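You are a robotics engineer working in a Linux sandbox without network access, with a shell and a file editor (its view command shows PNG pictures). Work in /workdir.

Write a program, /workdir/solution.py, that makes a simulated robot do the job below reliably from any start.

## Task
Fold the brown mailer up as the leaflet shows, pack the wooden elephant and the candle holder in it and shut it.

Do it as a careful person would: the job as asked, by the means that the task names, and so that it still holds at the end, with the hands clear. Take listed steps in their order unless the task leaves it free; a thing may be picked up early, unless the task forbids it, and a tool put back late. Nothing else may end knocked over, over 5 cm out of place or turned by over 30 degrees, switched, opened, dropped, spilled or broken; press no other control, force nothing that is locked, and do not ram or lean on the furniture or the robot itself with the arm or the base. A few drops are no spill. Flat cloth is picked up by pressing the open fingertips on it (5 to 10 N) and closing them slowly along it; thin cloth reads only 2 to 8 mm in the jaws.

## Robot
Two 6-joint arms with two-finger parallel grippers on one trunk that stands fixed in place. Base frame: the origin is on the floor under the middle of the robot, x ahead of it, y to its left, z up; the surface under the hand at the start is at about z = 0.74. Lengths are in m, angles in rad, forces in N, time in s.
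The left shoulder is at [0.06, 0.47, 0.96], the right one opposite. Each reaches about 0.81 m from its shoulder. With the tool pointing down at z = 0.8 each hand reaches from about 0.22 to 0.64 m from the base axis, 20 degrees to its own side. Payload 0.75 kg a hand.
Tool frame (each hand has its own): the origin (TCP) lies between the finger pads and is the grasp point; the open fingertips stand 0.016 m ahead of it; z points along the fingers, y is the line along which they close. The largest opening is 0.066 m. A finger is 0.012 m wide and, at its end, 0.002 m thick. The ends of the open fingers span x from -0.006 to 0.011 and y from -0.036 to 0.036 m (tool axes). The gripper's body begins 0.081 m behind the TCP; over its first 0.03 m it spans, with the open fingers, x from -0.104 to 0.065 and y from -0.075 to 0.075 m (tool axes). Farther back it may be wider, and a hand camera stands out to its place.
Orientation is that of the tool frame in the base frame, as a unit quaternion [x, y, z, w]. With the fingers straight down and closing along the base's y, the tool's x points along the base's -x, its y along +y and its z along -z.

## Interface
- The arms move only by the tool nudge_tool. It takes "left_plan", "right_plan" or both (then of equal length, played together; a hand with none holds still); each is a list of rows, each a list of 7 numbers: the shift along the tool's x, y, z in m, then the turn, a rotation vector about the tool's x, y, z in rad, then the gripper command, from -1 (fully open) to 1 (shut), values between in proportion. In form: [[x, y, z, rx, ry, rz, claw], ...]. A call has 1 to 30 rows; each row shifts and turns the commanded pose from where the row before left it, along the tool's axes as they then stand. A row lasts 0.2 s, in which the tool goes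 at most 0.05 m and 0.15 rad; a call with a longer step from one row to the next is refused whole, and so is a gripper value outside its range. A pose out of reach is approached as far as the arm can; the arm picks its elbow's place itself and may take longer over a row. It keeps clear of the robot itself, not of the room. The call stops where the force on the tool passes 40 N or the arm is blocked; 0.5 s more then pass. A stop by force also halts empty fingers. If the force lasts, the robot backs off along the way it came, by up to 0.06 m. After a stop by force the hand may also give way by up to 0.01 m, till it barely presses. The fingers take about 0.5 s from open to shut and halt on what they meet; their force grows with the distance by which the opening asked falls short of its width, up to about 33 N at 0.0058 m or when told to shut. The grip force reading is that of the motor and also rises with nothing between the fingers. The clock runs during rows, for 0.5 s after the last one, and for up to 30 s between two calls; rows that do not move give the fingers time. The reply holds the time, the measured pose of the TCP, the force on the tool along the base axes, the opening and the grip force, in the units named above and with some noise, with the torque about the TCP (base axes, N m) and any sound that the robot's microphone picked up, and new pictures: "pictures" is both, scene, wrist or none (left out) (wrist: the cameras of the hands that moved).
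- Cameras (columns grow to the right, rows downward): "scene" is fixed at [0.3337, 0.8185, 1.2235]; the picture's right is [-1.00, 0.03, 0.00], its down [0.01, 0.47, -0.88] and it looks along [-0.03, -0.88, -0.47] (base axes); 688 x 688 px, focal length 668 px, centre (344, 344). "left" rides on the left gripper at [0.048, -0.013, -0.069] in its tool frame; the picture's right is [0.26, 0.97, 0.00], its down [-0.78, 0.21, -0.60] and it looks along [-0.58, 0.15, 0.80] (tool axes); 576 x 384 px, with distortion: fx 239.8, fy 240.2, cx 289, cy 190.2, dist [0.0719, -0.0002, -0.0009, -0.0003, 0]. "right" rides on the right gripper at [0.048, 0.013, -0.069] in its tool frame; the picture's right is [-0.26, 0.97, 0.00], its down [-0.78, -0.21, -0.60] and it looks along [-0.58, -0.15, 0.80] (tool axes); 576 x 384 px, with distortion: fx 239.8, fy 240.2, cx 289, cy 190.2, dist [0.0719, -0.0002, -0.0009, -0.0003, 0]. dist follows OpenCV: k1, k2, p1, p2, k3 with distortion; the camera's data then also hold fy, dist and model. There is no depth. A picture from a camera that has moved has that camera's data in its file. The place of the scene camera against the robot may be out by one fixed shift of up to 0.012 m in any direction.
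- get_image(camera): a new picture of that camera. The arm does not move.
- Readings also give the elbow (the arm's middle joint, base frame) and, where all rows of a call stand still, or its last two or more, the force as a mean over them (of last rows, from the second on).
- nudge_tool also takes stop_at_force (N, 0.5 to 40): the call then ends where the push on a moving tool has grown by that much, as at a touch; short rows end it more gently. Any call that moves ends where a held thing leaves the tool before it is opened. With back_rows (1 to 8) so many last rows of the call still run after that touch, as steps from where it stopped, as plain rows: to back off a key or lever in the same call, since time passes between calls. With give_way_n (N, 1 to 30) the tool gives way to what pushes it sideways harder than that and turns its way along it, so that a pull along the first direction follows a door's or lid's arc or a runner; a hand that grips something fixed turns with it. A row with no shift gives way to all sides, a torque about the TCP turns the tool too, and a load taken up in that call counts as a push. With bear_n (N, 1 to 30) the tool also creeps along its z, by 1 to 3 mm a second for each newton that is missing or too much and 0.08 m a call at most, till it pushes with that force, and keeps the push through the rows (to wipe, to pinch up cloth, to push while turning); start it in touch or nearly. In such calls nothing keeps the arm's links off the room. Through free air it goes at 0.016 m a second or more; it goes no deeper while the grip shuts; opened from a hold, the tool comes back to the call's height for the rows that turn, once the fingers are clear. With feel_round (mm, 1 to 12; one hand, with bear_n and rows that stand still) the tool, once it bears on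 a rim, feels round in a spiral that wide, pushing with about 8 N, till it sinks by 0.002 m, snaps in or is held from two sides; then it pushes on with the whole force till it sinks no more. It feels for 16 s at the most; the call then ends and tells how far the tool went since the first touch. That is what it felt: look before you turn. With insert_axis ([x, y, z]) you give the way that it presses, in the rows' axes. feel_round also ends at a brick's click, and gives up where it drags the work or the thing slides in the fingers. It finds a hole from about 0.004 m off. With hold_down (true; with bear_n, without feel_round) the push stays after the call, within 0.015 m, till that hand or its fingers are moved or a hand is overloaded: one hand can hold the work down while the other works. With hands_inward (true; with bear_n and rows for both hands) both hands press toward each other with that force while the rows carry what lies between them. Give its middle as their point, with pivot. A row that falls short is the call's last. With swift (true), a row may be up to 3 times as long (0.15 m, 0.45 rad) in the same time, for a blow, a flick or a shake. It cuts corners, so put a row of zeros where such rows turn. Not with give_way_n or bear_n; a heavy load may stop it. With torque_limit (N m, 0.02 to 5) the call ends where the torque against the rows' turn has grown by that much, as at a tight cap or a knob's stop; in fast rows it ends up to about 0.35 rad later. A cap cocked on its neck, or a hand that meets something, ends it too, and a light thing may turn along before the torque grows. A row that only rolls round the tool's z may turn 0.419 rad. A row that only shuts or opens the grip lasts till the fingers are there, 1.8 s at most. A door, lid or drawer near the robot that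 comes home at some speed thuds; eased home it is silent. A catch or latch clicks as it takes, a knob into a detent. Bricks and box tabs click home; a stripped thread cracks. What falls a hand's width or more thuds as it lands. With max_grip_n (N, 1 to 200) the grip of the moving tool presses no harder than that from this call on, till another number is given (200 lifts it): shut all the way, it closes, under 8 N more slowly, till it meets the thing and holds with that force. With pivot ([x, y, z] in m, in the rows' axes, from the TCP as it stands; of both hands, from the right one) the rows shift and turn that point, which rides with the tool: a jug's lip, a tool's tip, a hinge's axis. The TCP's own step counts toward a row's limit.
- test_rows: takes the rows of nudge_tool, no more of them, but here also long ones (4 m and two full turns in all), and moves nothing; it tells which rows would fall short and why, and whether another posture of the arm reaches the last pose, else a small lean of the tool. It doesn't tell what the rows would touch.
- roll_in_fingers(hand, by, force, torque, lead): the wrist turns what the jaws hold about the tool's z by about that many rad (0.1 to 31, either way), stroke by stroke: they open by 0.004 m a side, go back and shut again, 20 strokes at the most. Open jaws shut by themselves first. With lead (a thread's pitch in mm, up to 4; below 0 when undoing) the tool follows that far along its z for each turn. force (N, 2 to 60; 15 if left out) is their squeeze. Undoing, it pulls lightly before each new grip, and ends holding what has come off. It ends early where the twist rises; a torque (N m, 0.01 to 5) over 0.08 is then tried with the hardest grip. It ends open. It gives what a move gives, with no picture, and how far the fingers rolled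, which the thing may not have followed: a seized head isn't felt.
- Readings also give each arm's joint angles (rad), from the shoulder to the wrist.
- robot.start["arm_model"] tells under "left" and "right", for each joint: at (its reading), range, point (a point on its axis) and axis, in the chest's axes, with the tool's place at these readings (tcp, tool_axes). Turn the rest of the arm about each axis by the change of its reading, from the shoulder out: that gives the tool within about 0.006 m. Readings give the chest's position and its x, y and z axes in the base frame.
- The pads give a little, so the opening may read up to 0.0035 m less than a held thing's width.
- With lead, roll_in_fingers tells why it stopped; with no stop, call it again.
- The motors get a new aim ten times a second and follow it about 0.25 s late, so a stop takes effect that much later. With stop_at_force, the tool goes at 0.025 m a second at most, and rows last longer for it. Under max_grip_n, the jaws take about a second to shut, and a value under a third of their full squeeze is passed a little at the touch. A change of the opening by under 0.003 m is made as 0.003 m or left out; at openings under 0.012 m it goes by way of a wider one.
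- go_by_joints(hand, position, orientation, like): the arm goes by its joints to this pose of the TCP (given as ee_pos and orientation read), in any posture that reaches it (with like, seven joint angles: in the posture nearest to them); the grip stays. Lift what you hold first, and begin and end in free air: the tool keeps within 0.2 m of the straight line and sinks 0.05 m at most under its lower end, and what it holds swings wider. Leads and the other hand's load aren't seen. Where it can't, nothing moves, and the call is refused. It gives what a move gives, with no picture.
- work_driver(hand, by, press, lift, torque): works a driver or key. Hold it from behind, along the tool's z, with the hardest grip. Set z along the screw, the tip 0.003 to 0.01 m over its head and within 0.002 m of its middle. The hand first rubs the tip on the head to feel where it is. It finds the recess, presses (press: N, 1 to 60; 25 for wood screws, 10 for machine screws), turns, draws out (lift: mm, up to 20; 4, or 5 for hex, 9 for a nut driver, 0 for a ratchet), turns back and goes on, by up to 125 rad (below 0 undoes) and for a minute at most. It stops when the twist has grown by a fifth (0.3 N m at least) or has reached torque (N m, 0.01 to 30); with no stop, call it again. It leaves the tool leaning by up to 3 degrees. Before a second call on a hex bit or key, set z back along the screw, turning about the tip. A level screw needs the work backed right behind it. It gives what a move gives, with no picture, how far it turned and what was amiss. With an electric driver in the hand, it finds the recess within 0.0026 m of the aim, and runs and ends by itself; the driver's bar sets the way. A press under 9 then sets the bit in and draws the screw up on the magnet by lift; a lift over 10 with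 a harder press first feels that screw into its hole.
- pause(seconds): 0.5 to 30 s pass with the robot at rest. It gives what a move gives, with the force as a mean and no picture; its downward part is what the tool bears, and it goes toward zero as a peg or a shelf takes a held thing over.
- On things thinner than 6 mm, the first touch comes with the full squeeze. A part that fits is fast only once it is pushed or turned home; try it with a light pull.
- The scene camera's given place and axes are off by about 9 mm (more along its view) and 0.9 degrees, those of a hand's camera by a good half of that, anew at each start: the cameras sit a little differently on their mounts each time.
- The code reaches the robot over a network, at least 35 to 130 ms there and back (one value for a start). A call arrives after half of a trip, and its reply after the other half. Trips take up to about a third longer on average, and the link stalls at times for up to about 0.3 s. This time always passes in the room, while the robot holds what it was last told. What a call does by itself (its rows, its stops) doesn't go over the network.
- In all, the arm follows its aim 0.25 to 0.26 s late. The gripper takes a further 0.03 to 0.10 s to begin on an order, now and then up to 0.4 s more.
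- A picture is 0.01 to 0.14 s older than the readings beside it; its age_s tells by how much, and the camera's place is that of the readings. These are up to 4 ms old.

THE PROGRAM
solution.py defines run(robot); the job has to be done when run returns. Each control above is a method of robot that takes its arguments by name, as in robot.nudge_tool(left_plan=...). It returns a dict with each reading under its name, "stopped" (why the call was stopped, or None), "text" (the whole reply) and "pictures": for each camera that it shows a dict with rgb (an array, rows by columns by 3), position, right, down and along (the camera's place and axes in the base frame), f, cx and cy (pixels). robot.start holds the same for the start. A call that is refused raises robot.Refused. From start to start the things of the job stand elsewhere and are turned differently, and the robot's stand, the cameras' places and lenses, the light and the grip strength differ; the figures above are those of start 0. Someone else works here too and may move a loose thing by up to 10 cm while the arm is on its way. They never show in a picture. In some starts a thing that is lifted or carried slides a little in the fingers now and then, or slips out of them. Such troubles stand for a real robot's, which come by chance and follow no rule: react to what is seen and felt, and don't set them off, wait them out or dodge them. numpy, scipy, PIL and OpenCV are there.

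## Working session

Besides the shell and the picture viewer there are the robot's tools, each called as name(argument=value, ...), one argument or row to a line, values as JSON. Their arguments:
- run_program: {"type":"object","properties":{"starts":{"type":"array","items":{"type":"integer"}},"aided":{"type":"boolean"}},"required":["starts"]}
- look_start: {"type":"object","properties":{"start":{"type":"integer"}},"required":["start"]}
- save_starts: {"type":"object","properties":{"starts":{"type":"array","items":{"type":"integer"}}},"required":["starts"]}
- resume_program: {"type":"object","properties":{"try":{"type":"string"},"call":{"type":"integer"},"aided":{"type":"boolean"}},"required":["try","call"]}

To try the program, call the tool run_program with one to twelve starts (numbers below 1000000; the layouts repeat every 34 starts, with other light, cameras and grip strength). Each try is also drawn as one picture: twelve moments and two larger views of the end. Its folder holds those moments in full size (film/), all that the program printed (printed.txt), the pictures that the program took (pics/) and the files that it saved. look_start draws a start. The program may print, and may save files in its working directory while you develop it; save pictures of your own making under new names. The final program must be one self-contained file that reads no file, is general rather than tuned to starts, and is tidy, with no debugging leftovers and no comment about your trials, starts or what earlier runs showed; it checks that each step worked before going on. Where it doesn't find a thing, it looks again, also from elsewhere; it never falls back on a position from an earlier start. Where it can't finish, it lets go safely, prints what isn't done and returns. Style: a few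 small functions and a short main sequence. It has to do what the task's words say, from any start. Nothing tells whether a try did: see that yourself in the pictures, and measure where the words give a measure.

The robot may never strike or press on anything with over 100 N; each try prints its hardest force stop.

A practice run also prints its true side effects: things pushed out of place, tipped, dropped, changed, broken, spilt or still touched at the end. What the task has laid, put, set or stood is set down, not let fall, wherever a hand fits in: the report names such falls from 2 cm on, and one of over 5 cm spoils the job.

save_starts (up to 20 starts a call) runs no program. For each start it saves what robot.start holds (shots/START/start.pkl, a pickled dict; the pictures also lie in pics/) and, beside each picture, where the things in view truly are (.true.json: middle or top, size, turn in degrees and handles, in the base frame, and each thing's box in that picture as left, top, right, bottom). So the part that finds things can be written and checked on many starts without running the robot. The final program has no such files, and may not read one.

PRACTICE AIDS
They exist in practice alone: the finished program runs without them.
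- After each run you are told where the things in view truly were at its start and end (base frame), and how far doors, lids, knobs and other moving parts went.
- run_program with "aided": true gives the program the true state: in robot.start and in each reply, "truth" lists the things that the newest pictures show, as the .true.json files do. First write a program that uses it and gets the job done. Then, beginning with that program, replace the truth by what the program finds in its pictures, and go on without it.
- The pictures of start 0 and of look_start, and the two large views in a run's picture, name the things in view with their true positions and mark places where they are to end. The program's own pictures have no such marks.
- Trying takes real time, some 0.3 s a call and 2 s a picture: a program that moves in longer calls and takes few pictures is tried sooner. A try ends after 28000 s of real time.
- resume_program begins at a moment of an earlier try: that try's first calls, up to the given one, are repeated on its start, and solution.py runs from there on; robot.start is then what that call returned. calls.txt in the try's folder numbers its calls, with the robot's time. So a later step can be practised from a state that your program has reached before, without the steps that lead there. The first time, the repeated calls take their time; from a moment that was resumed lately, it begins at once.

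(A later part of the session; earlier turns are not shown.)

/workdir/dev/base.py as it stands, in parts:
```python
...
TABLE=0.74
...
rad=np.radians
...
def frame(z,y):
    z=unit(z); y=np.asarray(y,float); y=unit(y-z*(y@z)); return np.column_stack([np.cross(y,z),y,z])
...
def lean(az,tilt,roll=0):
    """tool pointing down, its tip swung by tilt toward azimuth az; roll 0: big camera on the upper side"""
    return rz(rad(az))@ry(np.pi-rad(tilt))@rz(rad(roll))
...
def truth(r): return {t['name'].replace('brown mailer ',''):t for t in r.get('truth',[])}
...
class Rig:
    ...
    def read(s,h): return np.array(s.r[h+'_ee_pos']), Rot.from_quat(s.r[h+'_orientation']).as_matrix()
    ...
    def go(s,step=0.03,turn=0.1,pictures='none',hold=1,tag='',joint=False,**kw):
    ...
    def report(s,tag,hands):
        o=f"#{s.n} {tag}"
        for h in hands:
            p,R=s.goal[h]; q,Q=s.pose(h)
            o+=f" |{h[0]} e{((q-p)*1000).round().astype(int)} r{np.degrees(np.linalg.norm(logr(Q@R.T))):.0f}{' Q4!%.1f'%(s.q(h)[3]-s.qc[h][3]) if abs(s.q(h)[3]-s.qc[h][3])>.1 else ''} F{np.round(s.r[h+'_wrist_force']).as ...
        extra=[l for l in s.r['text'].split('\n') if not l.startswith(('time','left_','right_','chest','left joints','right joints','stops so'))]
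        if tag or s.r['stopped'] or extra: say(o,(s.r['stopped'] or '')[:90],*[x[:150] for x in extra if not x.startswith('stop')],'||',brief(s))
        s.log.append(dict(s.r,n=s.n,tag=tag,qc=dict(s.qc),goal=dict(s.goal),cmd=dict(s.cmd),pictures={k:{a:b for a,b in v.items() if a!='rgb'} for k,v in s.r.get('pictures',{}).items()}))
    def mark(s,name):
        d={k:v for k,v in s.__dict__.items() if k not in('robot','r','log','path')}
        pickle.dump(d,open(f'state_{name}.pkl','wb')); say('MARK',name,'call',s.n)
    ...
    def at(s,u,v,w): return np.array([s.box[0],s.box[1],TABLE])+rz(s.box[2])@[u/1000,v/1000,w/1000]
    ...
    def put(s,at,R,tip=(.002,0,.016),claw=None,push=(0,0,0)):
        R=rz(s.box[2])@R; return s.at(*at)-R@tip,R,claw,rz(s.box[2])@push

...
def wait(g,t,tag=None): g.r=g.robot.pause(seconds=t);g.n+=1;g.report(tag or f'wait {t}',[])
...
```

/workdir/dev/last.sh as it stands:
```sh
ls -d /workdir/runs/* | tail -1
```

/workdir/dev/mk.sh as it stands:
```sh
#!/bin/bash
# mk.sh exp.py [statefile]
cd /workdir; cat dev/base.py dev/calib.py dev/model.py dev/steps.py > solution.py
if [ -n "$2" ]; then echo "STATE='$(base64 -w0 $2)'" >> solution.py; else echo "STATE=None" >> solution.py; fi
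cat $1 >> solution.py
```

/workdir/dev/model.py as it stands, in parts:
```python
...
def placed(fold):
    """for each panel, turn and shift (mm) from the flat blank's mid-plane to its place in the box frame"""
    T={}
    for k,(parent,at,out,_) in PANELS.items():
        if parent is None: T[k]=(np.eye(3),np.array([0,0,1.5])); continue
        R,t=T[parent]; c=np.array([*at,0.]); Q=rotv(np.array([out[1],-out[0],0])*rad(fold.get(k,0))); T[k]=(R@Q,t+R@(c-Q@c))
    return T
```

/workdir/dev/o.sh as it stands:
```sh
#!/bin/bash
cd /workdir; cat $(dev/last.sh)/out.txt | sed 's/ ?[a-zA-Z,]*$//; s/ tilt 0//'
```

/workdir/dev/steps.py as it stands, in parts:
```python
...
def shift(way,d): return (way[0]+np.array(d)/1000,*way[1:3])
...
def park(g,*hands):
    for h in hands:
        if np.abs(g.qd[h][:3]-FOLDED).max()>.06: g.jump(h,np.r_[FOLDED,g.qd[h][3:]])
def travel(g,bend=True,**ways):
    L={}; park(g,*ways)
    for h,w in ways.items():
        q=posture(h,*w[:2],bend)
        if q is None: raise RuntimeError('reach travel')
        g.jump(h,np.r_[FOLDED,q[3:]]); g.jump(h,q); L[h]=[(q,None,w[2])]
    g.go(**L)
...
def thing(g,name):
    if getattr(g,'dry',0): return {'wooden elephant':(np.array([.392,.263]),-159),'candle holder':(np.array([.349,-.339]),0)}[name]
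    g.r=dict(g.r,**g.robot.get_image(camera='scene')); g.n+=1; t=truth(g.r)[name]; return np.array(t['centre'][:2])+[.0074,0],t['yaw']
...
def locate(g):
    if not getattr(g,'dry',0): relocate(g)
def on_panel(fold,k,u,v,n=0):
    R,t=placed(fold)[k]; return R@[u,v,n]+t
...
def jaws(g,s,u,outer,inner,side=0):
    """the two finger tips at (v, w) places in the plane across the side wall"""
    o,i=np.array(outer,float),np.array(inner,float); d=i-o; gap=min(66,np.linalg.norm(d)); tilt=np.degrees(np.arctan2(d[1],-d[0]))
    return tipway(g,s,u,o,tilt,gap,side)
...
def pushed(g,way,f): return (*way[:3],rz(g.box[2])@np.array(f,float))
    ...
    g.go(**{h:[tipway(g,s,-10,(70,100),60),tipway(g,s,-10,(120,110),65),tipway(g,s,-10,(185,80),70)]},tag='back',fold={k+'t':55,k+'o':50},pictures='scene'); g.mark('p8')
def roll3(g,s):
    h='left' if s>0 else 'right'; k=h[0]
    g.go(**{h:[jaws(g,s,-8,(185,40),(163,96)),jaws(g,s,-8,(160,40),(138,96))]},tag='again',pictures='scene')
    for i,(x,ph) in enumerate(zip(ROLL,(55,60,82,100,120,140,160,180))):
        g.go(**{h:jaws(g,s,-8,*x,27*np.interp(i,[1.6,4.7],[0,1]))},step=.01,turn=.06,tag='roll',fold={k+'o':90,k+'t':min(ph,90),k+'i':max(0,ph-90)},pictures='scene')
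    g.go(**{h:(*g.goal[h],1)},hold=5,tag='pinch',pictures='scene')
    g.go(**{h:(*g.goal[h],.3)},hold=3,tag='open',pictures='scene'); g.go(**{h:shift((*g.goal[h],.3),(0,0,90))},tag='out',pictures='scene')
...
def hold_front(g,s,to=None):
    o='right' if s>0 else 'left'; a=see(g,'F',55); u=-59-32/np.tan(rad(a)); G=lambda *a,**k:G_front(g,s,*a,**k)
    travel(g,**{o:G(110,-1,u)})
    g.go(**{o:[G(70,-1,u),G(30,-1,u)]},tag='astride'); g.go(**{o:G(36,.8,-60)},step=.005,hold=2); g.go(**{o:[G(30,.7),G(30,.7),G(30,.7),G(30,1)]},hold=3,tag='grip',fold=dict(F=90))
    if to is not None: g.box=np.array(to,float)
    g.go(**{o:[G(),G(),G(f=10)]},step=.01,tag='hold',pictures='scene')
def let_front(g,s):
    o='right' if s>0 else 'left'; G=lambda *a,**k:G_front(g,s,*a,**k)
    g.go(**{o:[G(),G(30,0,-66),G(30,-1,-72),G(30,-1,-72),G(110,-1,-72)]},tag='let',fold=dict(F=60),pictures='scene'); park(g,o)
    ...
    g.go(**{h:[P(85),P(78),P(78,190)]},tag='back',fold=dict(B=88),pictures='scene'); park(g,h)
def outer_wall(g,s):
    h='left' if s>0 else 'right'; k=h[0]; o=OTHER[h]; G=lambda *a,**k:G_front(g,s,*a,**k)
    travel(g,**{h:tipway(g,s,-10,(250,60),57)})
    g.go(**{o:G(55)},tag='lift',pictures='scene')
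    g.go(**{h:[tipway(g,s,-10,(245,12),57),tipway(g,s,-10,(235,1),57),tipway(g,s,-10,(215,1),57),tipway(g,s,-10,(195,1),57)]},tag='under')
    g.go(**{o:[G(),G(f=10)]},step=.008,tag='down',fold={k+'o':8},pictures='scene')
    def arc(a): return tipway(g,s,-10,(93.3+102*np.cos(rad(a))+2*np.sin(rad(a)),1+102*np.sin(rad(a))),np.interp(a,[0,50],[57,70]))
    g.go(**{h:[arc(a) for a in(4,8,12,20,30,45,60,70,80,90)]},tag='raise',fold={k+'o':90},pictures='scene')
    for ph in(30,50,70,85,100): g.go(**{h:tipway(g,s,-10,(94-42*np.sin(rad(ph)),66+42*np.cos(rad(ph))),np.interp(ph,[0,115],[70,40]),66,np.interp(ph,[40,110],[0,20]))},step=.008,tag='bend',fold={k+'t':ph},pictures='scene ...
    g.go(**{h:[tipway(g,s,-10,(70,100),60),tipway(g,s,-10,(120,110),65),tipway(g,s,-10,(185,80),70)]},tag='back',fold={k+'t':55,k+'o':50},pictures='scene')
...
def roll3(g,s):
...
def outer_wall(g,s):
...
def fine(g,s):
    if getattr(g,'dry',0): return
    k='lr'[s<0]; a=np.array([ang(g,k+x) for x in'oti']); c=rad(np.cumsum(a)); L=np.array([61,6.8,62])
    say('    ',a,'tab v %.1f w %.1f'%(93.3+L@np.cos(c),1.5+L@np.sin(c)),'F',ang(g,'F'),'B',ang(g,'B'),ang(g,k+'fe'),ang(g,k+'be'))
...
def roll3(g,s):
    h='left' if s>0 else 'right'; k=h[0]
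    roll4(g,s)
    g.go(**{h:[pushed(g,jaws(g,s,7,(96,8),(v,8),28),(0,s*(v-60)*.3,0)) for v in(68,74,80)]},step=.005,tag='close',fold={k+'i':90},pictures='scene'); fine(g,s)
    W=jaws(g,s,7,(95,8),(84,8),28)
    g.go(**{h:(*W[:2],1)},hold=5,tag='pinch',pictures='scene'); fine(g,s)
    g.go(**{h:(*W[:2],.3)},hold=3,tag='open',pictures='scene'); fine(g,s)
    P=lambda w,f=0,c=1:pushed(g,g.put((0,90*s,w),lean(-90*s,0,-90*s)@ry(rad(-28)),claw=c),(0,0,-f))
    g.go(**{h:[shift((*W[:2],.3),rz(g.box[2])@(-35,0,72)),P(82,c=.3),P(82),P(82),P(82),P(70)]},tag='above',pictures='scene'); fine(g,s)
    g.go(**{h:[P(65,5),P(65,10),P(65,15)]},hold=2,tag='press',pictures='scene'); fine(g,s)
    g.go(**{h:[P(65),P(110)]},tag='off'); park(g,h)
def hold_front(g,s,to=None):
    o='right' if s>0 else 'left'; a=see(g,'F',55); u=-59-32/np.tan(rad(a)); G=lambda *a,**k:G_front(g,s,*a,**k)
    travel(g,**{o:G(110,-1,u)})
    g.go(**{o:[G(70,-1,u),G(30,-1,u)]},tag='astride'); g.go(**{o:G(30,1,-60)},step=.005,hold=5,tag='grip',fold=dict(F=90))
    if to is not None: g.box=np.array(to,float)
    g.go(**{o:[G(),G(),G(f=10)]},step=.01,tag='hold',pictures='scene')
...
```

View /workdir/pics/a.png

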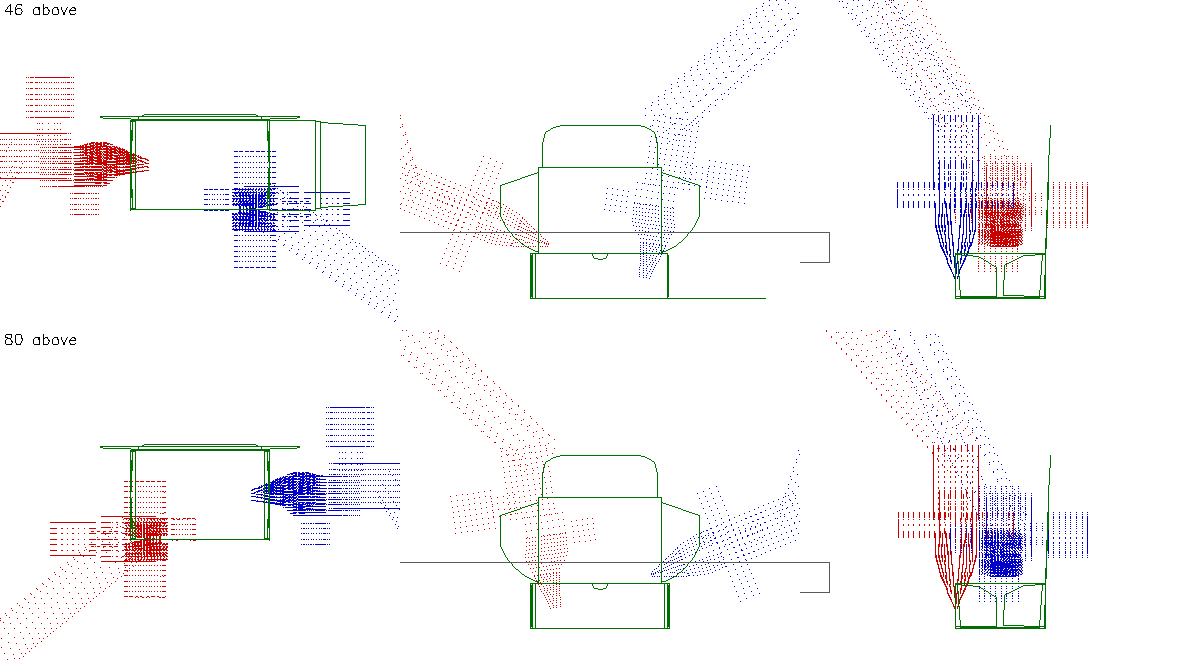

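```bash
cd /workdir; python - <<'E'
import json,cv2,numpy as np,glob
out=[]
for s in range(0,40):
  for c in('left','right','scene'):
    f=f'shots/{s}/pics/000_{c}'
    try: T=json.load(open(f+'.true.json'))
    except Exception as e: continue
    T=T if isinstance(T,list) else T.get('things',T)
    for t in T:
        if t['name'] in('wooden elephant','candle holder'):
            b=[v for v in t.values() if isinstance(v,list) and len(v)==4 and max(v)>2]
            if b: b=b[0];out.append(((b[2]-b[0])*(b[3]-b[1]),t['name'],f,b,t))
ims=[]
for n in('wooden elephant','candle holder'):
    L=[o for o in sorted(out,key=lambda o:-o[0]) if o[1]==n and min(o[3][:2])>2 and o[3][2]<570 and (o[3][3]<380 or 'scene' in o[2])][:5];print(L[0][4]);row=[]
    for _,_,f,b,t in L:
        im=cv2.copyMakeBorder(cv2.imread(f+'.png'),99,99,99,99,0);cx,cy=int((b[0]+b[2])/2)+99,int((b[1]+b[3])/2)+99;row.append(cv2.resize(im[cy-55:cy+55,cx-55:cx+55],(240,240),interpolation=cv2.INTER_CUBIC))
    ims.append(np.hstack(row))
cv2.imwrite('pics/a.png',np.vstack(ims))
E
grep -l 'placed' runs/*/out.txt | head -1 | xargs grep -E 'grip|lift|placed' | cut -c1-100
```

```text
{'name': 'wooden elephant', 'centre': [0.352, 0.285, 0.748], 'size': [0.086, 0.052, 0.017], 'yaw': -19.0, 'tilt': 0, 'foot_top_z': [0.74, 0.757], 'box': [158, 547, 251, 645]}
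{'name': 'candle holder', 'centre': [0.306, -0.282, 0.75], 'size': [0.053, 0.053, 0.02], 'yaw': -96.0, 'tilt': 0, 'foot_top_z': [0.74, 0.76], 'box': [42, 42, 114, 102]}
#25 grip |l e[-2  2  0] r0 F[ 4 -1  7] w43  || [0.315, -0.041, 0.741] 3 tilt 0  ?F,rbe,rw,tk
#26 lift |l e[-2 -1  0] r0 F[-1  1 -6] w43  || [0.315, -0.041, 0.741] 3 tilt 0  ?F,rbe,rw,tk
#29 placed |l e[ 0  1 -1] r0 F[-1  2 -8] w66  || [0.315, -0.041, 0.741] 3 tilt 0  ?B,lid,lw,tk
#36 grip |r e[ 1 -1 -1] r0 F[1 1 4] w52  || [0.315, -0.041, 0.741] 3 tilt 0  ?lfe,lbe,lo,lw
#37 lift |r e[-1 -1 -1] r0 F[-1  0 -7] w51  || [0.315, -0.041, 0.741] 3 tilt 0  ?lfe,lo,lw,tk
#40 placed |r e[0 1 1] r1 F[ 0 -1 -8] w66  || [0.315, -0.041, 0.741] 3 tilt 0  ?B,lfe,lid,tk
```

View /workdir/pics/a.png

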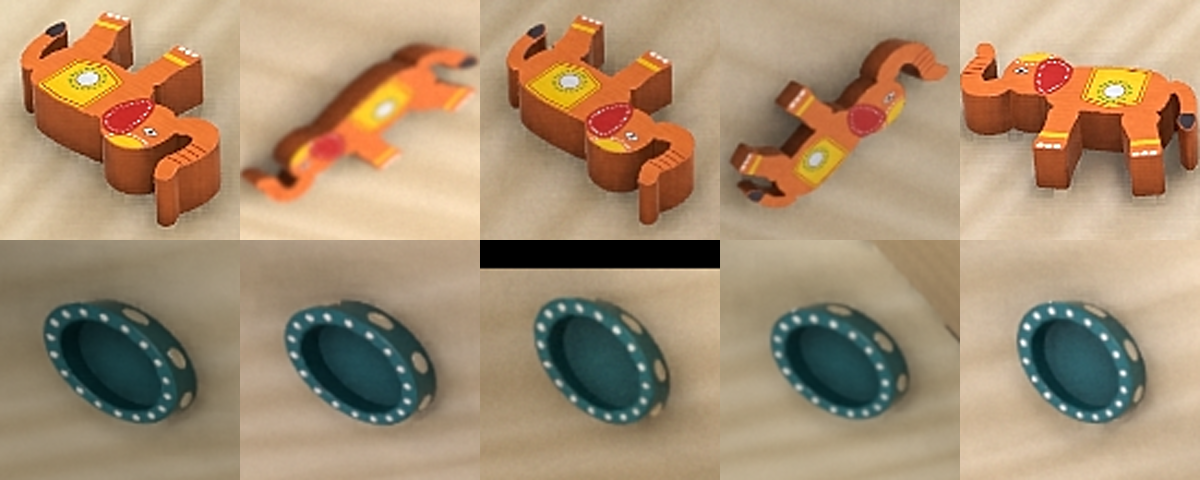

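```bash
cd /workdir; cat >> dev/steps.py <<'E'
def pack(g):
    for name,h,v in(('candle holder','right',-29),('wooden elephant','left',35)):
        xy,yaw=thing(g,name); s=SIDE[h]
        if getattr(g,'dry',0): xy=np.array([.272,.45*s])
        az=(yaw+90)%180-90 if s>0 else -40; R=lean(az,12,180)
        P=lambda dz,c:(np.r_[xy,TABLE+.004+dz]-R@[.002,0,.016],R,c)
        travel(g,**{h:P(.09,-1)}); g.go(**{h:[P(.02,-1),P(0,-1)]},tag='down'); g.go(**{h:P(0,1)},hold=5,max_grip_n=15,tag='grip'); g.go(**{h:P(.12,1)},tag='lift')
        c=1-(g.r[h+'_grip_width']*1000+8)/33 if not getattr(g,'dry',0) else -.7
        Q=lambda w,c=1,u=0:g.put((u,v,w),lean(0,12,180),claw=c)
        g.go(**{h:[g.put((-25,s*150,125),lean(0,12,180)),Q(110,u=-15),Q(70,u=-5),Q(20),Q(7)]},tag='lower',pictures='scene')
        g.go(**{h:Q(7,c)},hold=4,max_grip_n=200); g.go(**{h:[Q(60,c,-8),Q(120,c,-25)]},tag='placed',pictures='scene'); park(g,h); locate(g)
E
cat > dev/e4.py <<E
def main(g):
    hold_front(g,-1); locate(g); outer_wall(g,-1); roll3(g,-1); let_front(g,-1); locate(g); g.mark('q10'); pack(g); g.mark('q11')
E
dev/mk.sh dev/e4.py runs/059_start5/state_q8.pkl; python dev/dry.py | cut -c1-150 | tail -12
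```

```text
calls 283
4 grip (5) l.finger/F=0@4
11 down (5) l.finger/F=0@0 r.finger/ri=0@0
13 bend (12) r.finger/ri=1@11 hands=20@11
17 roll (31) r.finger/ro=0@6 hands=13@30 r.bigcam/lid=7@30 r.bigcam/rw=7@30 r.cam/F=5@30 r.finger/ri=0@30
18 close (3) r.cam/rt=7@2 hands=11@0 r.cam/rfe=6@2 r.cam/ro=6@2
19 pinch (1) r.finger/rfe=0@0 r.finger/rbe=0@0 r.finger/ro=0@0 r.finger/rt=0@0
22 press (3) r.finger/rt=1@0
30 down (4) r.bigcam/platform=4@3
40 down (4) l.bigcam/platform=8@3
41 grip (1) l.bigcam/platform=7@0
44  (1) l.finger/lfe=1@0 l.finger/lt=0@0 l.finger/li=0@0
```

```bash
cd /workdir; sed -i 's/if s>0 else -40; R=lean(az,12,180)/if s>0 else -65; R=lean(az,10,180)/; s/lean(0,12,180)/lean(0,10,180)/g' dev/steps.py; dev/mk.sh dev/e4.py runs/059_start5/state_q8.pkl; python dev/dry.py | cut -c1-150 | tail -3
```

```text
22 press (3) r.finger/rt=1@0
41 grip (1) l.bigcam/platform=10@0
44  (1) l.finger/lt=0@0 l.finger/li=0@0
```

resume_program(
  try="059_start5",
  call=235,
  aided=true,
)

```text
start 5: the program ran to its end; ended at 641 s after 44 calls; force stops 0; side effects: none; picture: runs/060_start5/film.png
truly, at the start (base frame, m): brown mailer middle [0.315, -0.041, 0.741], turned -87.0 degrees; wooden elephant middle [0.385, 0.263, 0.748], turned -159.0 degrees; brown mailer inside top [0.319, -0.04, 0.743], turned -87.0 degrees; candle holder middle [0.342, -0.339, 0.75], turned -90.0 degrees; brown mailer right inner wall middle [0.325, -0.231, 0.741], turned to 0.0 degrees (shut 90.0, open 0.0); brown mailer right wall top middle [0.323, -0.198, 0.741], turned to 0.0 degrees (shut 90.0, open 0.0); brown mailer right back ear middle [0.409, -0.152, 0.741], turned to 0.0 degrees (shut 90.0, open 0.0); brown mailer right outer wall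 middle [0.321, -0.164, 0.741], turned to -0.0 degrees (shut 90.0, open 0.0); brown mailer right lid wing middle [0.498, -0.136, 0.741], turned to 0.0 degrees (shut 90.0, open 0.0); brown mailer right front ear middle [0.233, -0.161, 0.741], turned to -0.0 degrees (shut 90.0, open 0.0); brown mailer left outer wall middle [0.308, 0.083, 0.741], turned to -0.0 degrees (shut 90.0, open 0.0); brown mailer left wall top middle [0.306, 0.117, 0.741], turned to 0.0 degrees (shut 90.0, open 0.0); brown mailer left front ear middle [0.22, 0.071, 0.741], turned to -0.0 degrees (shut 90.0, open 0.0); brown mailer left inner wall middle [0.304, 0.15, 0.741], turned to 0.0 degrees (shut 90.0, open 0.0); brown mailer back wall middle [0.404, -0.036, 0.741], turned to -0.0 degrees (shut 90.0, open 0.0); brown mailer left back ear middle [0.397, 0.08, 0.741], turned to 0.0 degrees (shut 90.0, open 0.0)
truly, at the end (base frame, m): brown mailer middle [0.403, 0.011, 0.741], turned -93.0 degrees; wooden elephant middle [0.265, 0.448, 0.748], turned -160.0 degrees; brown mailer inside top [0.407, 0.01, 0.743], turned -93.0 degrees; candle holder middle [0.398, -0.019, 0.753], turned -27.0 degrees; brown mailer right lid wing middle [0.461, -0.097, 0.861], turned to 0.1 degrees (shut 90.0, open 0.0); brown mailer right inner wall middle [0.394, -0.177, 0.762], turned to 2.3 degrees (shut 90.0, open 0.0); brown mailer right wall top middle [0.395, -0.147, 0.748], turned to 17.4 degrees (shut 90.0, open 0.0); brown mailer left front ear middle [0.375, 0.102, 0.771], turned to 89.5 degrees (shut 90.0, open 0.0); brown mailer right front ear middle [0.365, -0.081, 0.771], turned to 81.5 degrees (shut 90.0, open 0.0); brown mailer left wall top middle [0.408, 0.101, 0.803], turned to 88.4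 degrees (shut 90.0, open 0.0); brown mailer left outer wall middle [0.408, 0.104, 0.772], turned to 89.5 degrees (shut 90.0, open 0.0); brown mailer right outer wall middle [0.397, -0.113, 0.744], turned to 5.2 degrees (shut 90.0, open 0.0); brown mailer tuck flap middle [0.468, 0.007, 0.944], turned to 0.1 degrees (shut 90.0, open 0.0); brown mailer right back ear middle [0.432, -0.084, 0.772], turned to 82.4 degrees (shut 90.0, open 0.0); brown mailer left inner wall middle [0.408, 0.097, 0.773], turned to 90.9 degrees (shut 90.0, open 0.0); brown mailer left back ear middle [0.442, 0.099, 0.772], turned to 89.5 degrees (shut 90.0, open 0.0)
truly, parts that move: brown mailer right inner wall turns from 90 (shut) to 0 (open) degrees: 0 at the start, 0 to 5 on the way, 2.3 at the end; brown mailer right wall top turns from 90 (shut) to 0 (open) degrees: 0 at the start, 0 to 24.3 on the way, 17.4 at the end; brown mailer right back ear turns from 90 (shut) to 0 (open) degrees: 0 at the start, 0 to 88.1 on the way, 82.4 at the end; brown mailer right outer wall turns from 90 (shut) to 0 (open) degrees: -0 at the start, -0 to 5.7 on the way, 5.2 at the end; brown mailer right lid wing turns from 90 (shut) to 0 (open) degrees: 0 at the start, 0 to 0.1 on the way, 0.1 at the end; brown mailer right front ear turns from 90 (shut) to 0 (open) degrees: -0 at the start, -0 to 92.5 on the way, 81.5 at the end; brown mailer left outer wall turns from 90 (shut) to 0 (open) degrees: -0 at the start, -0 to 90.4 on the way, 89.5 at the end; brown mailer left wall top turns from 90 (shut) to 0 (open) degrees: 0 at the start, 0 to 98.6 on the way, 88.4 at the end
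```

```bash
cd /workdir; dev/o.sh | tail -90 | cut -c1-150 | grep -vE 'again|wait|off|astride|under| in '
```

```text
#240 grip |l e[-2 -1 -1] r0 F[ 2 -2  5] w2  || [0.403, 0.001, 0.741] -2
#241 hold |l e[-1  1 -1] r0 F[ 0 -1 13] w2  || [0.404, 0.002, 0.741] -2
#245 lift |l e[-1  1 -1] r0 F[ 7 -8 -4] w5  || [0.395, 0.005, 0.747] -4 tilt 5
#247 down |l e[ 4  4 10] r1 F[-3 13 30] w2  || [0.405, 0.016, 0.742] -2 F=91 ro=0
#248 raise |r e[ 0  0 -1] r0 F[-6 -4  3] w66  || ro=5
#249 bend |r e[-1  0 -1] r0 F[-5 -6  3] w66  || rt=23 ri=2
#251 back |r e[-1 -1  0] r0 F[1 1 3] w66  || [0.405, 0.015, 0.742] -2
#254 roll |r e[-1  1  0] r0 F[-6 -9  4] w36  || rt=24 ri=5
     [ 4.2 24.3  5. ] tab v 211.8 w 43.4 F 90.4 B 88.4 nan 88.1
#255 close |r e[ 6 -9 -1] r1 F[ 5 10 -4] w16  || rbe=72 ro=1
#256 pinch |r e[0 1 0] r0 F[4 7 0] w2  || [0.403, 0.011, 0.742] -3 F=89 rbe=81 ro=5
     [ 5.1 23.8  4.8] tab v 211.6 w 44.6 F 89.1 B 87.8 nan 80.6
#257 open |r e[0 1 1] r0 F[0 1 0] w23  || 
     [ 4.3 23.7  4.8] tab v 212.2 w 42.9 F 89.2 B 87.9 nan 82.4
#258 above |r e[-1  0 -1] r0 F[-6 -3  5] w0  || rfe=82
     [ 5.2 23.2  4.7] tab v 212.0 w 44.1 F 89.2 B nan 81.7 82.4
#259 press |r e[ -4  -6 -18] r2 F[2 2 6] w0  || rt=15 ri=2 ro=0
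     [ 0.1 15.1  2.3] tab v 220.0 w 22.0 F 89.5 B nan 81.4 82.4
#262 let |l e[-1 -1  1] r0 F[-2  2 -6] w66  || [0.403, 0.011, 0.741] -3
MARK q10 call 263
#268 down |r e[1 1 1] r0 F[2 0 4] w66  || 
#269 grip |r e[1 1 0] r0 F[3 0 6] w52  || 
#270 lift |r e[-1  0 -1] r0 F[ 0  1 -7] w52  || 
#271 lower |r e[-1  0  1] r0 F[-2 -2  6] w52  || 
#273 placed |r e[1 0 3] r0 F[ 0  0 -5] w60  || 
#279 down |l e[ 1  0 70] r1 Q4!0.3 F[ 3 -2  9] w66  left hand out of reach, approached as far as the arm can: row 2 (row 2: the arm would meet the rob
RuntimeError('stopped') ['run178', 'main742', 'pack735', 'go130']
```

```bash
cd /workdir; python - <<'E'
s=open('dev/steps.py').read()
i=s.rindex('def outer_wall')
s=s[:i]+s[i:].replace("""    g.go(**{o:G(55)},tag='lift',pictures='scene')
""","""    for _ in range(3):
        g.go(**{o:G(52)},tag='lift',pictures='scene')
        if getattr(g,'dry',0) or truth(g.r)['brown mailer']['centre'][2]>.7495: break
        g.go(**{o:[G(42),G(42,0),G(42,0),G(42,0)]},tag='retry',pictures='scene'); locate(g); g.go(**{o:[G(30,0),G(30,0),G(30,1)]},hold=5)
""",1)
s=s.replace("az=(yaw+90)%180-90 if s>0 else -65; R=lean(az,10,180)","az=(yaw+90)%180+90 if s>0 else 180; R=lean(az,10,180)")
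s=s.replace("g.go(**{h:[g.put((-25,s*150,125),lean(0,10,180)),Q(110,u=-15)","g.go(**{h:g.put((-25,s*220,125),lean(0,10,180))},joint=True); g.go(**{h:[Q(110,u=-15)")
open('dev/steps.py','w').write(s)
E
dev/mk.sh dev/e4.py runs/059_start5/state_q8.pkl; python dev/dry.py | cut -c1-150 | tail -3
```

```text
19 pinch (1) r.finger/rfe=0@0 r.finger/rbe=0@0 r.finger/ro=0@0 r.finger/rt=0@0
22 press (3) r.finger/rt=1@0
46  (1) l.finger/lt=0@0 l.finger/li=0@0
```

resume_program(
  try="059_start5",
  call=235,
  aided=true,
)

```text
start 5: the program ran to its end; ended at 664 s after 54 calls; force stops 0; side effects: none; picture: runs/061_start5/film.png
truly, at the start (base frame, m): brown mailer middle [0.315, -0.041, 0.741], turned -87.0 degrees; wooden elephant middle [0.385, 0.263, 0.748], turned -159.0 degrees; brown mailer inside top [0.319, -0.04, 0.743], turned -87.0 degrees; candle holder middle [0.342, -0.339, 0.75], turned -90.0 degrees; brown mailer right inner wall middle [0.325, -0.231, 0.741], turned to 0.0 degrees (shut 90.0, open 0.0); brown mailer right wall top middle [0.323, -0.198, 0.741], turned to 0.0 degrees (shut 90.0, open 0.0); brown mailer right back ear middle [0.409, -0.152, 0.741], turned to 0.0 degrees (shut 90.0, open 0.0); brown mailer right outer wall middle [0.321, -0.164, 0.741], turned to -0.0 degrees (shut 90.0, open 0.0); brown mailer right lid wing middle [0.498, -0.136, 0.741], turned to 0.0 degrees (shut 90.0, open 0.0); brown mailer right front ear middle [0.233, -0.161, 0.741], turned to -0.0 degrees (shut 90.0, open 0.0); brown mailer left outer wall middle [0.308, 0.083, 0.741], turned to -0.0 degrees (shut 90.0, open 0.0); brown mailer left wall top middle [0.306, 0.117, 0.741], turned to 0.0 degrees (shut 90.0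, open 0.0); brown mailer left front ear middle [0.22, 0.071, 0.741], turned to -0.0 degrees (shut 90.0, open 0.0); brown mailer left inner wall middle [0.304, 0.15, 0.741], turned to 0.0 degrees (shut 90.0, open 0.0); brown mailer back wall middle [0.404, -0.036, 0.741], turned to -0.0 degrees (shut 90.0, open 0.0); brown mailer left back ear middle [0.397, 0.08, 0.741], turned to 0.0 degrees (shut 90.0, open 0.0)
truly, at the end (base frame, m): brown mailer middle [0.397, 0.002, 0.741], turned -92.0 degrees; wooden elephant middle [0.395, 0.042, 0.751], turned -5.0 degrees; brown mailer inside top [0.401, 0.002, 0.743], turned -92.0 degrees; candle holder middle [0.399, -0.026, 0.753], turned 92.0 degrees; brown mailer left lid wing middle [0.464, 0.104, 0.861], turned to -2.7 degrees (shut 90.0, open 0.0); brown mailer right lid wing middle [0.455, -0.104, 0.861], turned to 0.1 degrees (shut 90.0, open 0.0); brown mailer right wall top middle [0.391, -0.136, 0.785], turned to 55.8 degrees (shut 90.0, open 0.0); brown mailer right inner wall middle [0.393, -0.109, 0.801], turned to 59.0 degrees (shut 90.0, open 0.0); brown mailer left wall top middle [0.401, 0.093, 0.803], turned to 88.4 degrees (shut 90.0, open 0.0); brown mailer tuck flap middle [0.461, 0.0, 0.944], turned to 0.1 degrees (shut 90.0, open 0.0); brown mailer right outer wall middle [0.392, -0.114, 0.762], turned to 40.8 degrees (shut 90.0, open 0.0); brown mailer left outer wall middle [0.401, 0.096, 0.772], turned to 89.5 degrees (shut 90.0, open 0.0); brown mailer left inner wall middle [0.4, 0.089, 0.773], turned to 90.9 degrees (shut 90.0, open 0.0); brown mailer right front ear middle [0.36, -0.083, 0.771], turned to 97.5 degrees (shut 90.0, open 0.0); brown mailer lid middle [0.459, 0.0, 0.86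], turned to 0.3 degrees (shut 90.0, open 0.0); brown mailer front wall middle [0.338, 0.005, 0.772], turned to 89.4 degrees (shut 90.0, open 0.0)
truly, parts that move: brown mailer right inner wall turns from 90 (shut) to 0 (open) degrees: 0 at the start, 0 to 110.8 on the way, 59 at the end; brown mailer right wall top turns from 90 (shut) to 0 (open) degrees: 0 at the start, 0 to 99.3 on the way, 55.8 at the end; brown mailer right back ear turns from 90 (shut) to 0 (open) degrees: 0 at the start, 0 to 93.9 on the way, 85.7 at the end; brown mailer right outer wall turns from 90 (shut) to 0 (open) degrees: -0 at the start, -0 to 90.4 on the way, 40.8 at the end; brown mailer right lid wing turns from 90 (shut) to 0 (open) degrees: 0 at the start, 0 to 0.1 on the way, 0.1 at the end; brown mailer right front ear turns from 90 (shut) to 0 (open) degrees: -0 at the start, -0 to 97.5 on the way, 97.5 at the end; brown mailer left outer wall turns from 90 (shut) to 0 (open) degrees: -0 at the start, -0 to 89.5 on the way, 89.5 at the end; brown mailer left wall top turns from 90 (shut) to 0 (open) degrees: 0 at the start, 0 to 88.4 on the way, 88.4 at the end
```

```bash
cd /workdir; dev/o.sh | tail -90 | cut -c1-150 | grep -vE 'again|wait|off|astride|under| in '
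```

```text
#240 grip |l e[-2 -1 -1] r0 F[ 0 -1  2] w2  || [0.403, 0.001, 0.741] -2
#241 hold |l e[-1  1 -1] r0 F[ 0  0 11] w2  || [0.404, 0.002, 0.741] -2
#245 lift |l e[-1  1  0] r0 F[ 7 -8 -4] w2  || [0.401, 0.004, 0.764] -2 tilt 1
#247 down |l e[-2  1 -1] r0 F[ 2 -6 11] w2  || [0.399, 0.003, 0.742] -3 ro=5 rt=2 ri=2
#248 raise |r e[ 1  0 -1] r0 F[-7 -6  2] w66  || ro=84 rt=7 ri=6
#249 bend |r e[ 1 -1  2] r0 F[-4 -6  6] w66  || [0.399, 0.004, 0.742] -3 rbe=90 ro=90 rt=92 ri=11
#251 back |r e[-1 -1  0] r0 F[1 3 3] w66  || rbe=88 ro=50 rt=52 ri=2
#254 roll |r e[-2  2  1] r0 F[-5 -7  4] w36  || [0.4, 0.005, 0.741] -2 rbe=90 ro=90 rt=99 ri=56
     [90.3 99.2 55.9] tab v 60.5 w 5.0 F 89.5 B 88.3 92.4 89.8
#256 close |r e[-1  3  2] r1 F[ 2 16 -4] w15  || [0.4, 0.004, 0.742] -2 rfe=90 rt=71 ri=103
#257 pinch |r e[-1  2  2] r0 F[ 4 10  0] w8  || [0.401, 0.004, 0.742] -2 rt=69 ri=111
     [ 90.   69.3 110.8] tab v 87.0 w 2.9 F 89.4 B 88.3 89.6 89.6
#258 open |r e[0 1 2] r0 F[ 5  9 -4] w23  || rt=72 ri=101
     [ 89.4  72.  101.4] tab v 79.7 w 3.2 F 89.4 B 88.3 89.5 89.5
#259 above |r e[-2 -4 -5] r1 F[-7 -4  5] w0  || [0.399, 0.003, 0.742] -3 rbe=88 ro=52 rt=57 ri=61
     [51.6 57.3 60.6] tab v 68.0 w 67.0 F 89.4 B 88.3 89.5 88.3
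#260 press |r e[-2 -3  0] r0 F[-6 -5 23] w0  || [0.399, 0.003, 0.741] -3 rfe=94 rbe=94 ro=54 rt=42 ri=77
     [54.1 42.5 77.3] tab v 66.6 w 64.3 F 89.4 B 88.3 94.2 93.9
#263 let |l e[-3  4 -2] r0 F[-1  2 -6] w66  || [0.399, 0.003, 0.741] -3
MARK q10 call 264
#269 down |r e[ 1 -1  0] r0 F[2 0 4] w66  || 
#270 grip |r e[ 1 -1  0] r0 F[1 0 6] w52  || 
#271 lift |r e[ 2 -2  0] r0 F[ 0  0 -6] w52  || 
#274 lower |r e[ 0 -1  1] r0 F[ -8 -11   8] w52  || [0.398, 0.0, 0.741] -2 rbe=86 ro=42 rt=57
#276 placed |r e[1 1 3] r0 F[ 0  0 -5] w60  || [0.398, -0.001, 0.741] -2 ro=40
#282 down |l e[2 1 1] r1 F[2 0 4] w66  || 
#283 grip |l e[1 1 1] r0 F[ 3 -1  7] w43  || 
#284 lift |l e[-1  1  0] r1 F[-2  0 -7] w43  || 
#286 lower |l e[1 0 2] r0 F[-7  9  4] w42  || 
#288 placed |l e[ 0 -3  6] r1 F[ 3 -2 -4] w50  || [0.397, 0.002, 0.741] -2
MARK q11 call 289
```

```bash
cd /workdir; python - <<'E'
s=open('dev/base.py').read()
s=s.replace("        s.log.append(dict(s.r,n=s.n,","        s.log.append(dict(s.r,state=pickle.dumps({k:v for k,v in s.__dict__.items() if k not in('robot','r','log','path','report')}),n=s.n,")
open('dev/base.py','w').write(s)
s=open('dev/steps.py').read()
i=s.rindex('def roll3')
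t=s[i:].replace("(96,8),(v,8),28)","(96,10),(v,10),28)").replace("""    W=jaws(g,s,7,(95,8),(84,8),28)
    g.go(**{h:(*W[:2],1)},hold=5,tag='pinch',pictures='scene'); fine(g,s)
    g.go(**{h:(*W[:2],.3)},hold=3,tag='open',pictures='scene')""","""    W=jaws(g,s,7,(95,10),(84,10),28)
    g.go(**{h:(*W[:2],1)},hold=5,tag='pinch',pictures='scene'); fine(g,s)
    g.go(**{h:(*W[:2],1)},hold=5,tag='light',max_grip_n=7,pictures='scene'); fine(g,s)
    g.go(**{h:[pushed(g,shift((*W[:2],1),(0,0,-d)),(0,0,-2*d)) for d in(1,2,3,4)]},hold=3,tag='drag',pictures='scene'); fine(g,s)
    g.go(**{h:(*W[:2],.3)},hold=3,tag='open',max_grip_n=200,pictures='scene')""",1)
open('dev/steps.py','w').write(s[:i]+t)
E
cat > dev/at.sh <<'E'
#!/bin/bash
# at.sh run call -> builds solution from e4.py with the state at that call, dry run
cd /workdir; python - <<P
import pickle,glob
L=pickle.load(open(glob.glob('runs/$1*/log.pkl')[0],'rb'));open('/tmp/st.pkl','wb').write([r for r in L if r['n']==$2][-1]['state'])
P
dev/mk.sh dev/e4.py /tmp/st.pkl; shift 2; python dev/dry.py "$@" | cut -c1-170
E
chmod +x dev/at.sh; dev/mk.sh dev/e4.py runs/059_start5/state_q8.pkl; python dev/dry.py | cut -c1-150 | tail -3
```

```text
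19 pinch (1) r.finger/rfe=0@0 r.finger/rbe=0@0 r.finger/ro=0@0 r.finger/rt=0@0 r.finger/ri=0@0
24 press (3) r.finger/rt=1@0
48  (1) l.finger/lt=0@0 l.finger/li=0@0
```

resume_program(
  try="059_start5",
  call=235,
  aided=true,
)

```text
start 5: the program ran to its end; ended at 666 s after 55 calls; force stops 0; side effects: none; picture: runs/062_start5/film.png
truly, at the start (base frame, m): brown mailer middle [0.315, -0.041, 0.741], turned -87.0 degrees; wooden elephant middle [0.385, 0.263, 0.748], turned -159.0 degrees; brown mailer inside top [0.319, -0.04, 0.743], turned -87.0 degrees; candle holder middle [0.342, -0.339, 0.75], turned -90.0 degrees; brown mailer right inner wall middle [0.325, -0.231, 0.741], turned to 0.0 degrees (shut 90.0, open 0.0); brown mailer right wall top middle [0.323, -0.198, 0.741], turned to 0.0 degrees (shut 90.0, open 0.0); brown mailer right back ear middle [0.409, -0.152, 0.741], turned to 0.0 degrees (shut 90.0, open 0.0); brown mailer right outer wall middle [0.321, -0.164, 0.741], turned to -0.0 degrees (shut 90.0, open 0.0); brown mailer right lid wing middle [0.498, -0.136, 0.741], turned to 0.0 degrees (shut 90.0, open 0.0); brown mailer right front ear middle [0.233, -0.161, 0.741], turned to -0.0 degrees (shut 90.0, open 0.0); brown mailer left outer wall middle [0.308, 0.083, 0.741], turned to -0.0 degrees (shut 90.0, open 0.0); brown mailer left wall top middle [0.306, 0.117, 0.741], turned to 0.0 degrees (shut 90.0, open 0.0); brown mailer left front ear middle [0.22, 0.071, 0.741], turned to -0.0 degrees (shut 90.0, open 0.0); brown mailer left inner wall middle [0.304, 0.15, 0.741], turned to 0.0 degrees (shut 90.0, open 0.0); brown mailer back wall middle [0.404, -0.036, 0.741], turned to -0.0 degrees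 (shut 90.0, open 0.0); brown mailer left back ear middle [0.397, 0.08, 0.741], turned to 0.0 degrees (shut 90.0, open 0.0)
truly, at the end (base frame, m): brown mailer middle [0.398, 0.005, 0.741], turned -92.0 degrees; wooden elephant middle [0.397, 0.046, 0.751], turned -2.0 degrees; brown mailer inside top [0.402, 0.005, 0.743], turned -92.0 degrees; candle holder middle [0.4, -0.027, 0.753], turned 88.0 degrees; brown mailer left lid wing middle [0.462, 0.107, 0.861], turned to -2.7 degrees (shut 90.0, open 0.0); brown mailer right lid wing middle [0.454, -0.101, 0.861], turned to 0.1 degrees (shut 90.0, open 0.0); brown mailer left wall top middle [0.401, 0.095, 0.803], turned to 88.4 degrees (shut 90.0, open 0.0); brown mailer right wall top middle [0.395, -0.085, 0.803], turned to 87.6 degrees (shut 90.0, open 0.0); brown mailer tuck flap middle [0.458, 0.003, 0.944], turned to 0.1 degrees (shut 90.0, open 0.0); brown mailer left outer wall middle [0.401, 0.099, 0.772], turned to 89.5 degrees (shut 90.0, open 0.0); brown mailer left inner wall middle [0.401, 0.091, 0.773], turned to 90.9 degrees (shut 90.0, open 0.0); brown mailer right outer wall middle [0.395, -0.088, 0.772], turned to 89.6 degrees (shut 90.0, open 0.0); brown mailer lid middle [0.458, 0.003, 0.86], turned to 0.3 degrees (shut 90.0, open 0.0); brown mailer front wall middle [0.339, 0.007, 0.772], turned to 89.7 degrees (shut 90.0, open 0.0); brown mailer back wall middle [0.457, 0.003, 0.772], turned to 89.4 degrees (shut 90.0, open 0.0)
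truly, parts that move: brown mailer right inner wall turns from 90 (shut) to 0 (open) degrees: 0 at the start, 0 to 107.8 on the way, 91.7 at the end; brown mailer right wall top turns from 90 (shut) to 0 (open) degrees: 0 at the start, 0 to 99.3 on the way, 87.6 at the end; brown mailer right back ear turns from 90 (shut) to 0 (open) degrees: 0 at the start, 0 to 89.9 on the way, 89.5 at the end; brown mailer right outer wall turns from 90 (shut) to 0 (open) degrees: -0 at the start, -0 to 90.3 on the way, 89.6 at the end; brown mailer right lid wing turns from 90 (shut) to 0 (open) degrees: 0 at the start, 0 to 0.1 on the way, 0.1 at the end; brown mailer right front ear turns from 90 (shut) to 0 (open) degrees: -0 at the start, -0 to 92.5 on the way, 89.7 at the end; brown mailer left outer wall turns from 90 (shut) to 0 (open) degrees: -0 at the start, -0 to 89.5 on the way, 89.5 at the end; brown mailer left wall top turns from 90 (shut) to 0 (open) degrees: 0 at the start, 0 to 88.4 on the way, 88.4 at the end
```

```bash
cd /workdir; dev/o.sh | tail -90 | cut -c1-150 | grep -vE 'again|wait|off|astride|under| in |grip|down|raise|bend|back'
```

```text
#241 hold |l e[-1  1 -1] r0 F[ 0 -1 12] w2  || [0.404, 0.001, 0.741] -2
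#245 lift |l e[-1  1  0] r0 F[ 8 -9 -5] w2  || [0.401, 0.002, 0.765] -2 tilt 1
#254 roll |r e[-2  2  1] r1 F[-5 -8  3] w36  || [0.4, 0.004, 0.742] -2 rbe=90 ro=90 rt=99 ri=56
     [90.3 99.2 56.1] tab v 60.7 w 4.9 F 89.5 B 88.2 92.4 89.8
#255 close |r e[-1  2  2] r1 F[ 1 16 -5] w18  || [0.4, 0.003, 0.742] -2 rfe=90 rt=72 ri=101
#256 pinch |r e[-1  1  2] r0 F[4 9 0] w8  || ri=108
     [ 89.9  72.3 107.8] tab v 86.9 w 2.6 F 89.4 B 87.8 89.6 89.6
#257 light |r e[0 1 2] r0 F[4 9 0] w9  || 
     [ 89.9  72.3 107.8] tab v 86.9 w 2.6 F 89.4 B 87.9 89.6 89.6
#258 drag |r e[0 1 1] r1 F[-3 -1 13] w9  heard: click, click || [0.4, 0.003, 0.741] -2 B=89 rt=81 ri=99
     [89.7 81.1 99.3] tab v 87.0 w 1.6 F 89.3 B 89.0 89.5 89.5
#259 open |r e[ 0 -3  0] r0 F[ 5  7 -7] w23  || [0.4, 0.004, 0.742] -1
     [89.6 81.2 98. ] tab v 85.7 w 1.6 F 89.6 B 89.2 89.5 89.5
#260 above |r e[ 0 -2 -1] r0 F[-6 -4  5] w0  || 
     [89.6 81.2 98. ] tab v 85.7 w 1.6 F 89.6 B 89.3 89.5 89.5
#261 press |r e[-2 -2 -1] r0 F[-3 -2 20] w0  || [0.4, 0.004, 0.741] -1 rt=88 ri=92
     [90.1 88.2 91.9] tab v 86.6 w 0.7 F 89.6 B 89.3 89.7 89.7
#264 let |l e[0 1 2] r0 F[ 0  2 -6] w66  || [0.4, 0.004, 0.741] -2
MARK q10 call 265
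#272 lift |r e[ 1 -2  0] r0 F[ 0  0 -7] w52  || 
#275 lower |r e[ 0 -2  1] r0 F[-6 -8  6] w52  || 
#277 placed |r e[1 0 3] r0 F[ 0  0 -5] w60  || [0.399, 0.002, 0.741] -1
#285 lift |l e[-1  1 -1] r0 F[-2  0 -7] w43  || 
#287 lower |l e[1 1 1] r0 F[-4  5  5] w43  || 
#289 placed |l e[ 1 -2  5] r1 F[ 4 -6 -3] w51  || [0.398, 0.005, 0.741] -2
MARK q11 call 290
```

```bash
cd /workdir; cat >> dev/steps.py <<'E'
def tuck_way(g,s,a,beta=55,r=14,v=45,claw=1,back=0,up=1):
    Q,t=placed(dict(g.fold,B=90,lid=0,tk=a))['tk']; z=-np.array([np.cos(rad(beta)),s*np.sin(rad(beta)),0])
    return g.put(Q@([234.6+r,s*v,0]-z*back)+t,Q@frame(z,(0,0,up*s)),claw=claw)
def tuck(g,s,top=120,**kw):
    h='left' if s>0 else 'right'; P=lambda a,**k:tuck_way(g,s,a,**kw,**k)
    travel(g,BT,**{h:P(0,claw=-.3,back=70)})
    g.go(**{h:[P(0,claw=-.3,back=20),P(0,claw=-.3)]},tag='astride'); g.go(**{h:P(0)},hold=4,tag='pinch',pictures='scene')
    for A in((10,20,30,45,60),(75,90,105,top)): g.go(**{h:[P(a) for a in A]},tag='fold',fold=dict(tk=A[-1]),pictures='scene')
    wait(g,2)
    g.go(**{h:[P(a) for a in(105,90,70)]+[P(66,claw=.2),P(66,claw=.2),P(66,claw=.2,back=70)]},tag='back',fold=dict(tk=66),pictures='scene'); park(g,h)
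def wing_way(g,s,a,r=28,ss=33,az=-90,tilt=78,out=0):
    k='lr'[s<0]+'w'; p=on_panel(dict(B=90,lid=0,**{k:a}),k,120+ss,s*(82+r),-2.5); gap=np.interp(a,[30,70],[0,1])*max(0,60.5-p[0])
    return g.put(p+[0,s*out,0],lean(az*s,tilt,0),(.002,-s*gap/2000,.016),1-gap/33)
def wing(g,s,top=160):
    h='left' if s>0 else 'right'; k=h[0]+'w'; P=lambda a,**k:wing_way(g,s,a,**k)
    travel(g,BW,**{h:P(-35,out=70)})
    g.go(**{h:[P(-35),P(0)]},tag='at',pictures='scene')
    for A in((10,20,30,45),(60,75,90,105),(120,135,150,top)): g.go(**{h:[P(a) for a in A]},step=.006,tag='fold',fold={k:A[-1]},pictures='scene')
    wait(g,5)
    g.go(**{h:[P(a) for a in(140,120,100,80)]+[P(80,out=70)]},tag='back',fold={k:90},pictures='scene'); park(g,h)
E
for u in 1 -1; do for b in 1 -1; do cat > dev/e4.py <<E
BT=$b;BW=$b
def main(g):
    hold_front(g,-1,(.37,0,0)); tuck(g,-1,up=$u)
E
echo up $u bend $b; dev/at.sh 062 290 q | grep -vE '^ +[0-9]+  \[' | tail -9; done; done
```

```text
up 1 bend 1
    9 astride [1.  0.6 1.6 0.1 0.8 2.5] [0.6 0.5 1.6 1.2 0.8 1.4]
10 pinch (1) r.finger/tk=0@0
    10 pinch [1.  0.6 1.6 0.1 0.8 2.5] [0.6 0.5 1.6 1.2 0.8 1.4]
    11 fold [1.  0.6 1.6 0.1 0.8 2.5] [ 0.8  0.4  2.1  2.7  0.6 -0.9]
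12 fold (12) r.limit=4@6 l.rail/tk=0@10
    12 fold [1.  0.6 1.6 0.1 0.8 2.5] [ 0.8  0.8  2.   2.9  1.5 -1.9]
    13 wait 2 [1.  0.6 1.6 0.1 0.8 2.5] [ 0.8  0.8  2.   2.9  1.5 -1.9]
14 back (15) r.limit=4@4
    14 back [1.  0.6 1.6 0.1 0.8 2.5] [ 0.7  0.2  2.4  2.8  0.8 -1. ]
up 1 bend -1
calls 301
    3 astride [1.  0.6 1.6 0.1 0.8 2.4] [ 0.5 -0.3  2.  -0.2  1.2 -2. ]
4 grip (5) l.finger/F=0@4
    4 grip [0.9 0.7 1.5 0.1 0.8 2.4] [ 0.5 -0.3  2.  -0.2  1.2 -2. ]
5 hold (6) l.finger/lt=1@0 l.finger/li=1@0
    5 hold [1.  0.6 1.6 0.1 0.8 2.5] [ 0.5 -0.3  2.  -0.2  1.2 -2. ]
    9 astride [1.  0.6 1.6 0.1 0.8 2.5] [ 0.6  0.5  1.6 -1.9 -0.8 -1.8]
10 pinch (1) r.finger/tk=0@0
    10 pinch [1.  0.6 1.6 0.1 0.8 2.5] [ 0.6  0.5  1.6 -1.9 -0.8 -1.8]
up -1 bend 1
calls 301
    3 astride [1.  0.6 1.6 0.1 0.8 2.4] [ 0.5 -0.3  2.  -0.2  1.2 -2. ]
4 grip (5) l.finger/F=0@4
    4 grip [0.9 0.7 1.5 0.1 0.8 2.4] [ 0.5 -0.3  2.  -0.2  1.2 -2. ]
5 hold (6) l.finger/lt=1@0 l.finger/li=1@0
    5 hold [1.  0.6 1.6 0.1 0.8 2.5] [ 0.5 -0.3  2.  -0.2  1.2 -2. ]
    9 astride [1.  0.6 1.6 0.1 0.8 2.5] [ 0.6  0.4  1.6  1.2  0.8 -1.7]
10 pinch (1) r.finger/tk=0@0
    10 pinch [1.  0.6 1.6 0.1 0.8 2.5] [ 0.6  0.4  1.6  1.2  0.8 -1.7]
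up -1 bend -1
    5 hold [1.  0.6 1.6 0.1 0.8 2.5] [ 0.5 -0.3  2.  -0.2  1.2 -2. ]
    9 astride [1.  0.6 1.6 0.1 0.8 2.5] [ 0.6  0.4  1.6 -2.  -0.8  1.4]
10 pinch (1) r.finger/tk=0@0
    10 pinch [1.  0.6 1.6 0.1 0.8 2.5] [ 0.6  0.4  1.6 -2.  -0.8  1.4]
    11 fold [1.  0.6 1.6 0.1 0.8 2.5] [ 0.8  0.4  2.1 -0.4 -0.6 -0.9]
12 fold (12) l.rail/tk=0@10
    12 fold [1.  0.6 1.6 0.1 0.8 2.5] [ 0.8  0.8  2.  -0.2 -1.5 -1.9]
    13 wait 2 [1.  0.6 1.6 0.1 0.8 2.5] [ 0.8  0.8  2.  -0.2 -1.5 -1.9]
    14 back [1.  0.6 1.6 0.1 0.8 2.5] [ 0.8  0.2  2.4 -0.3 -0.8 -1. ]
```

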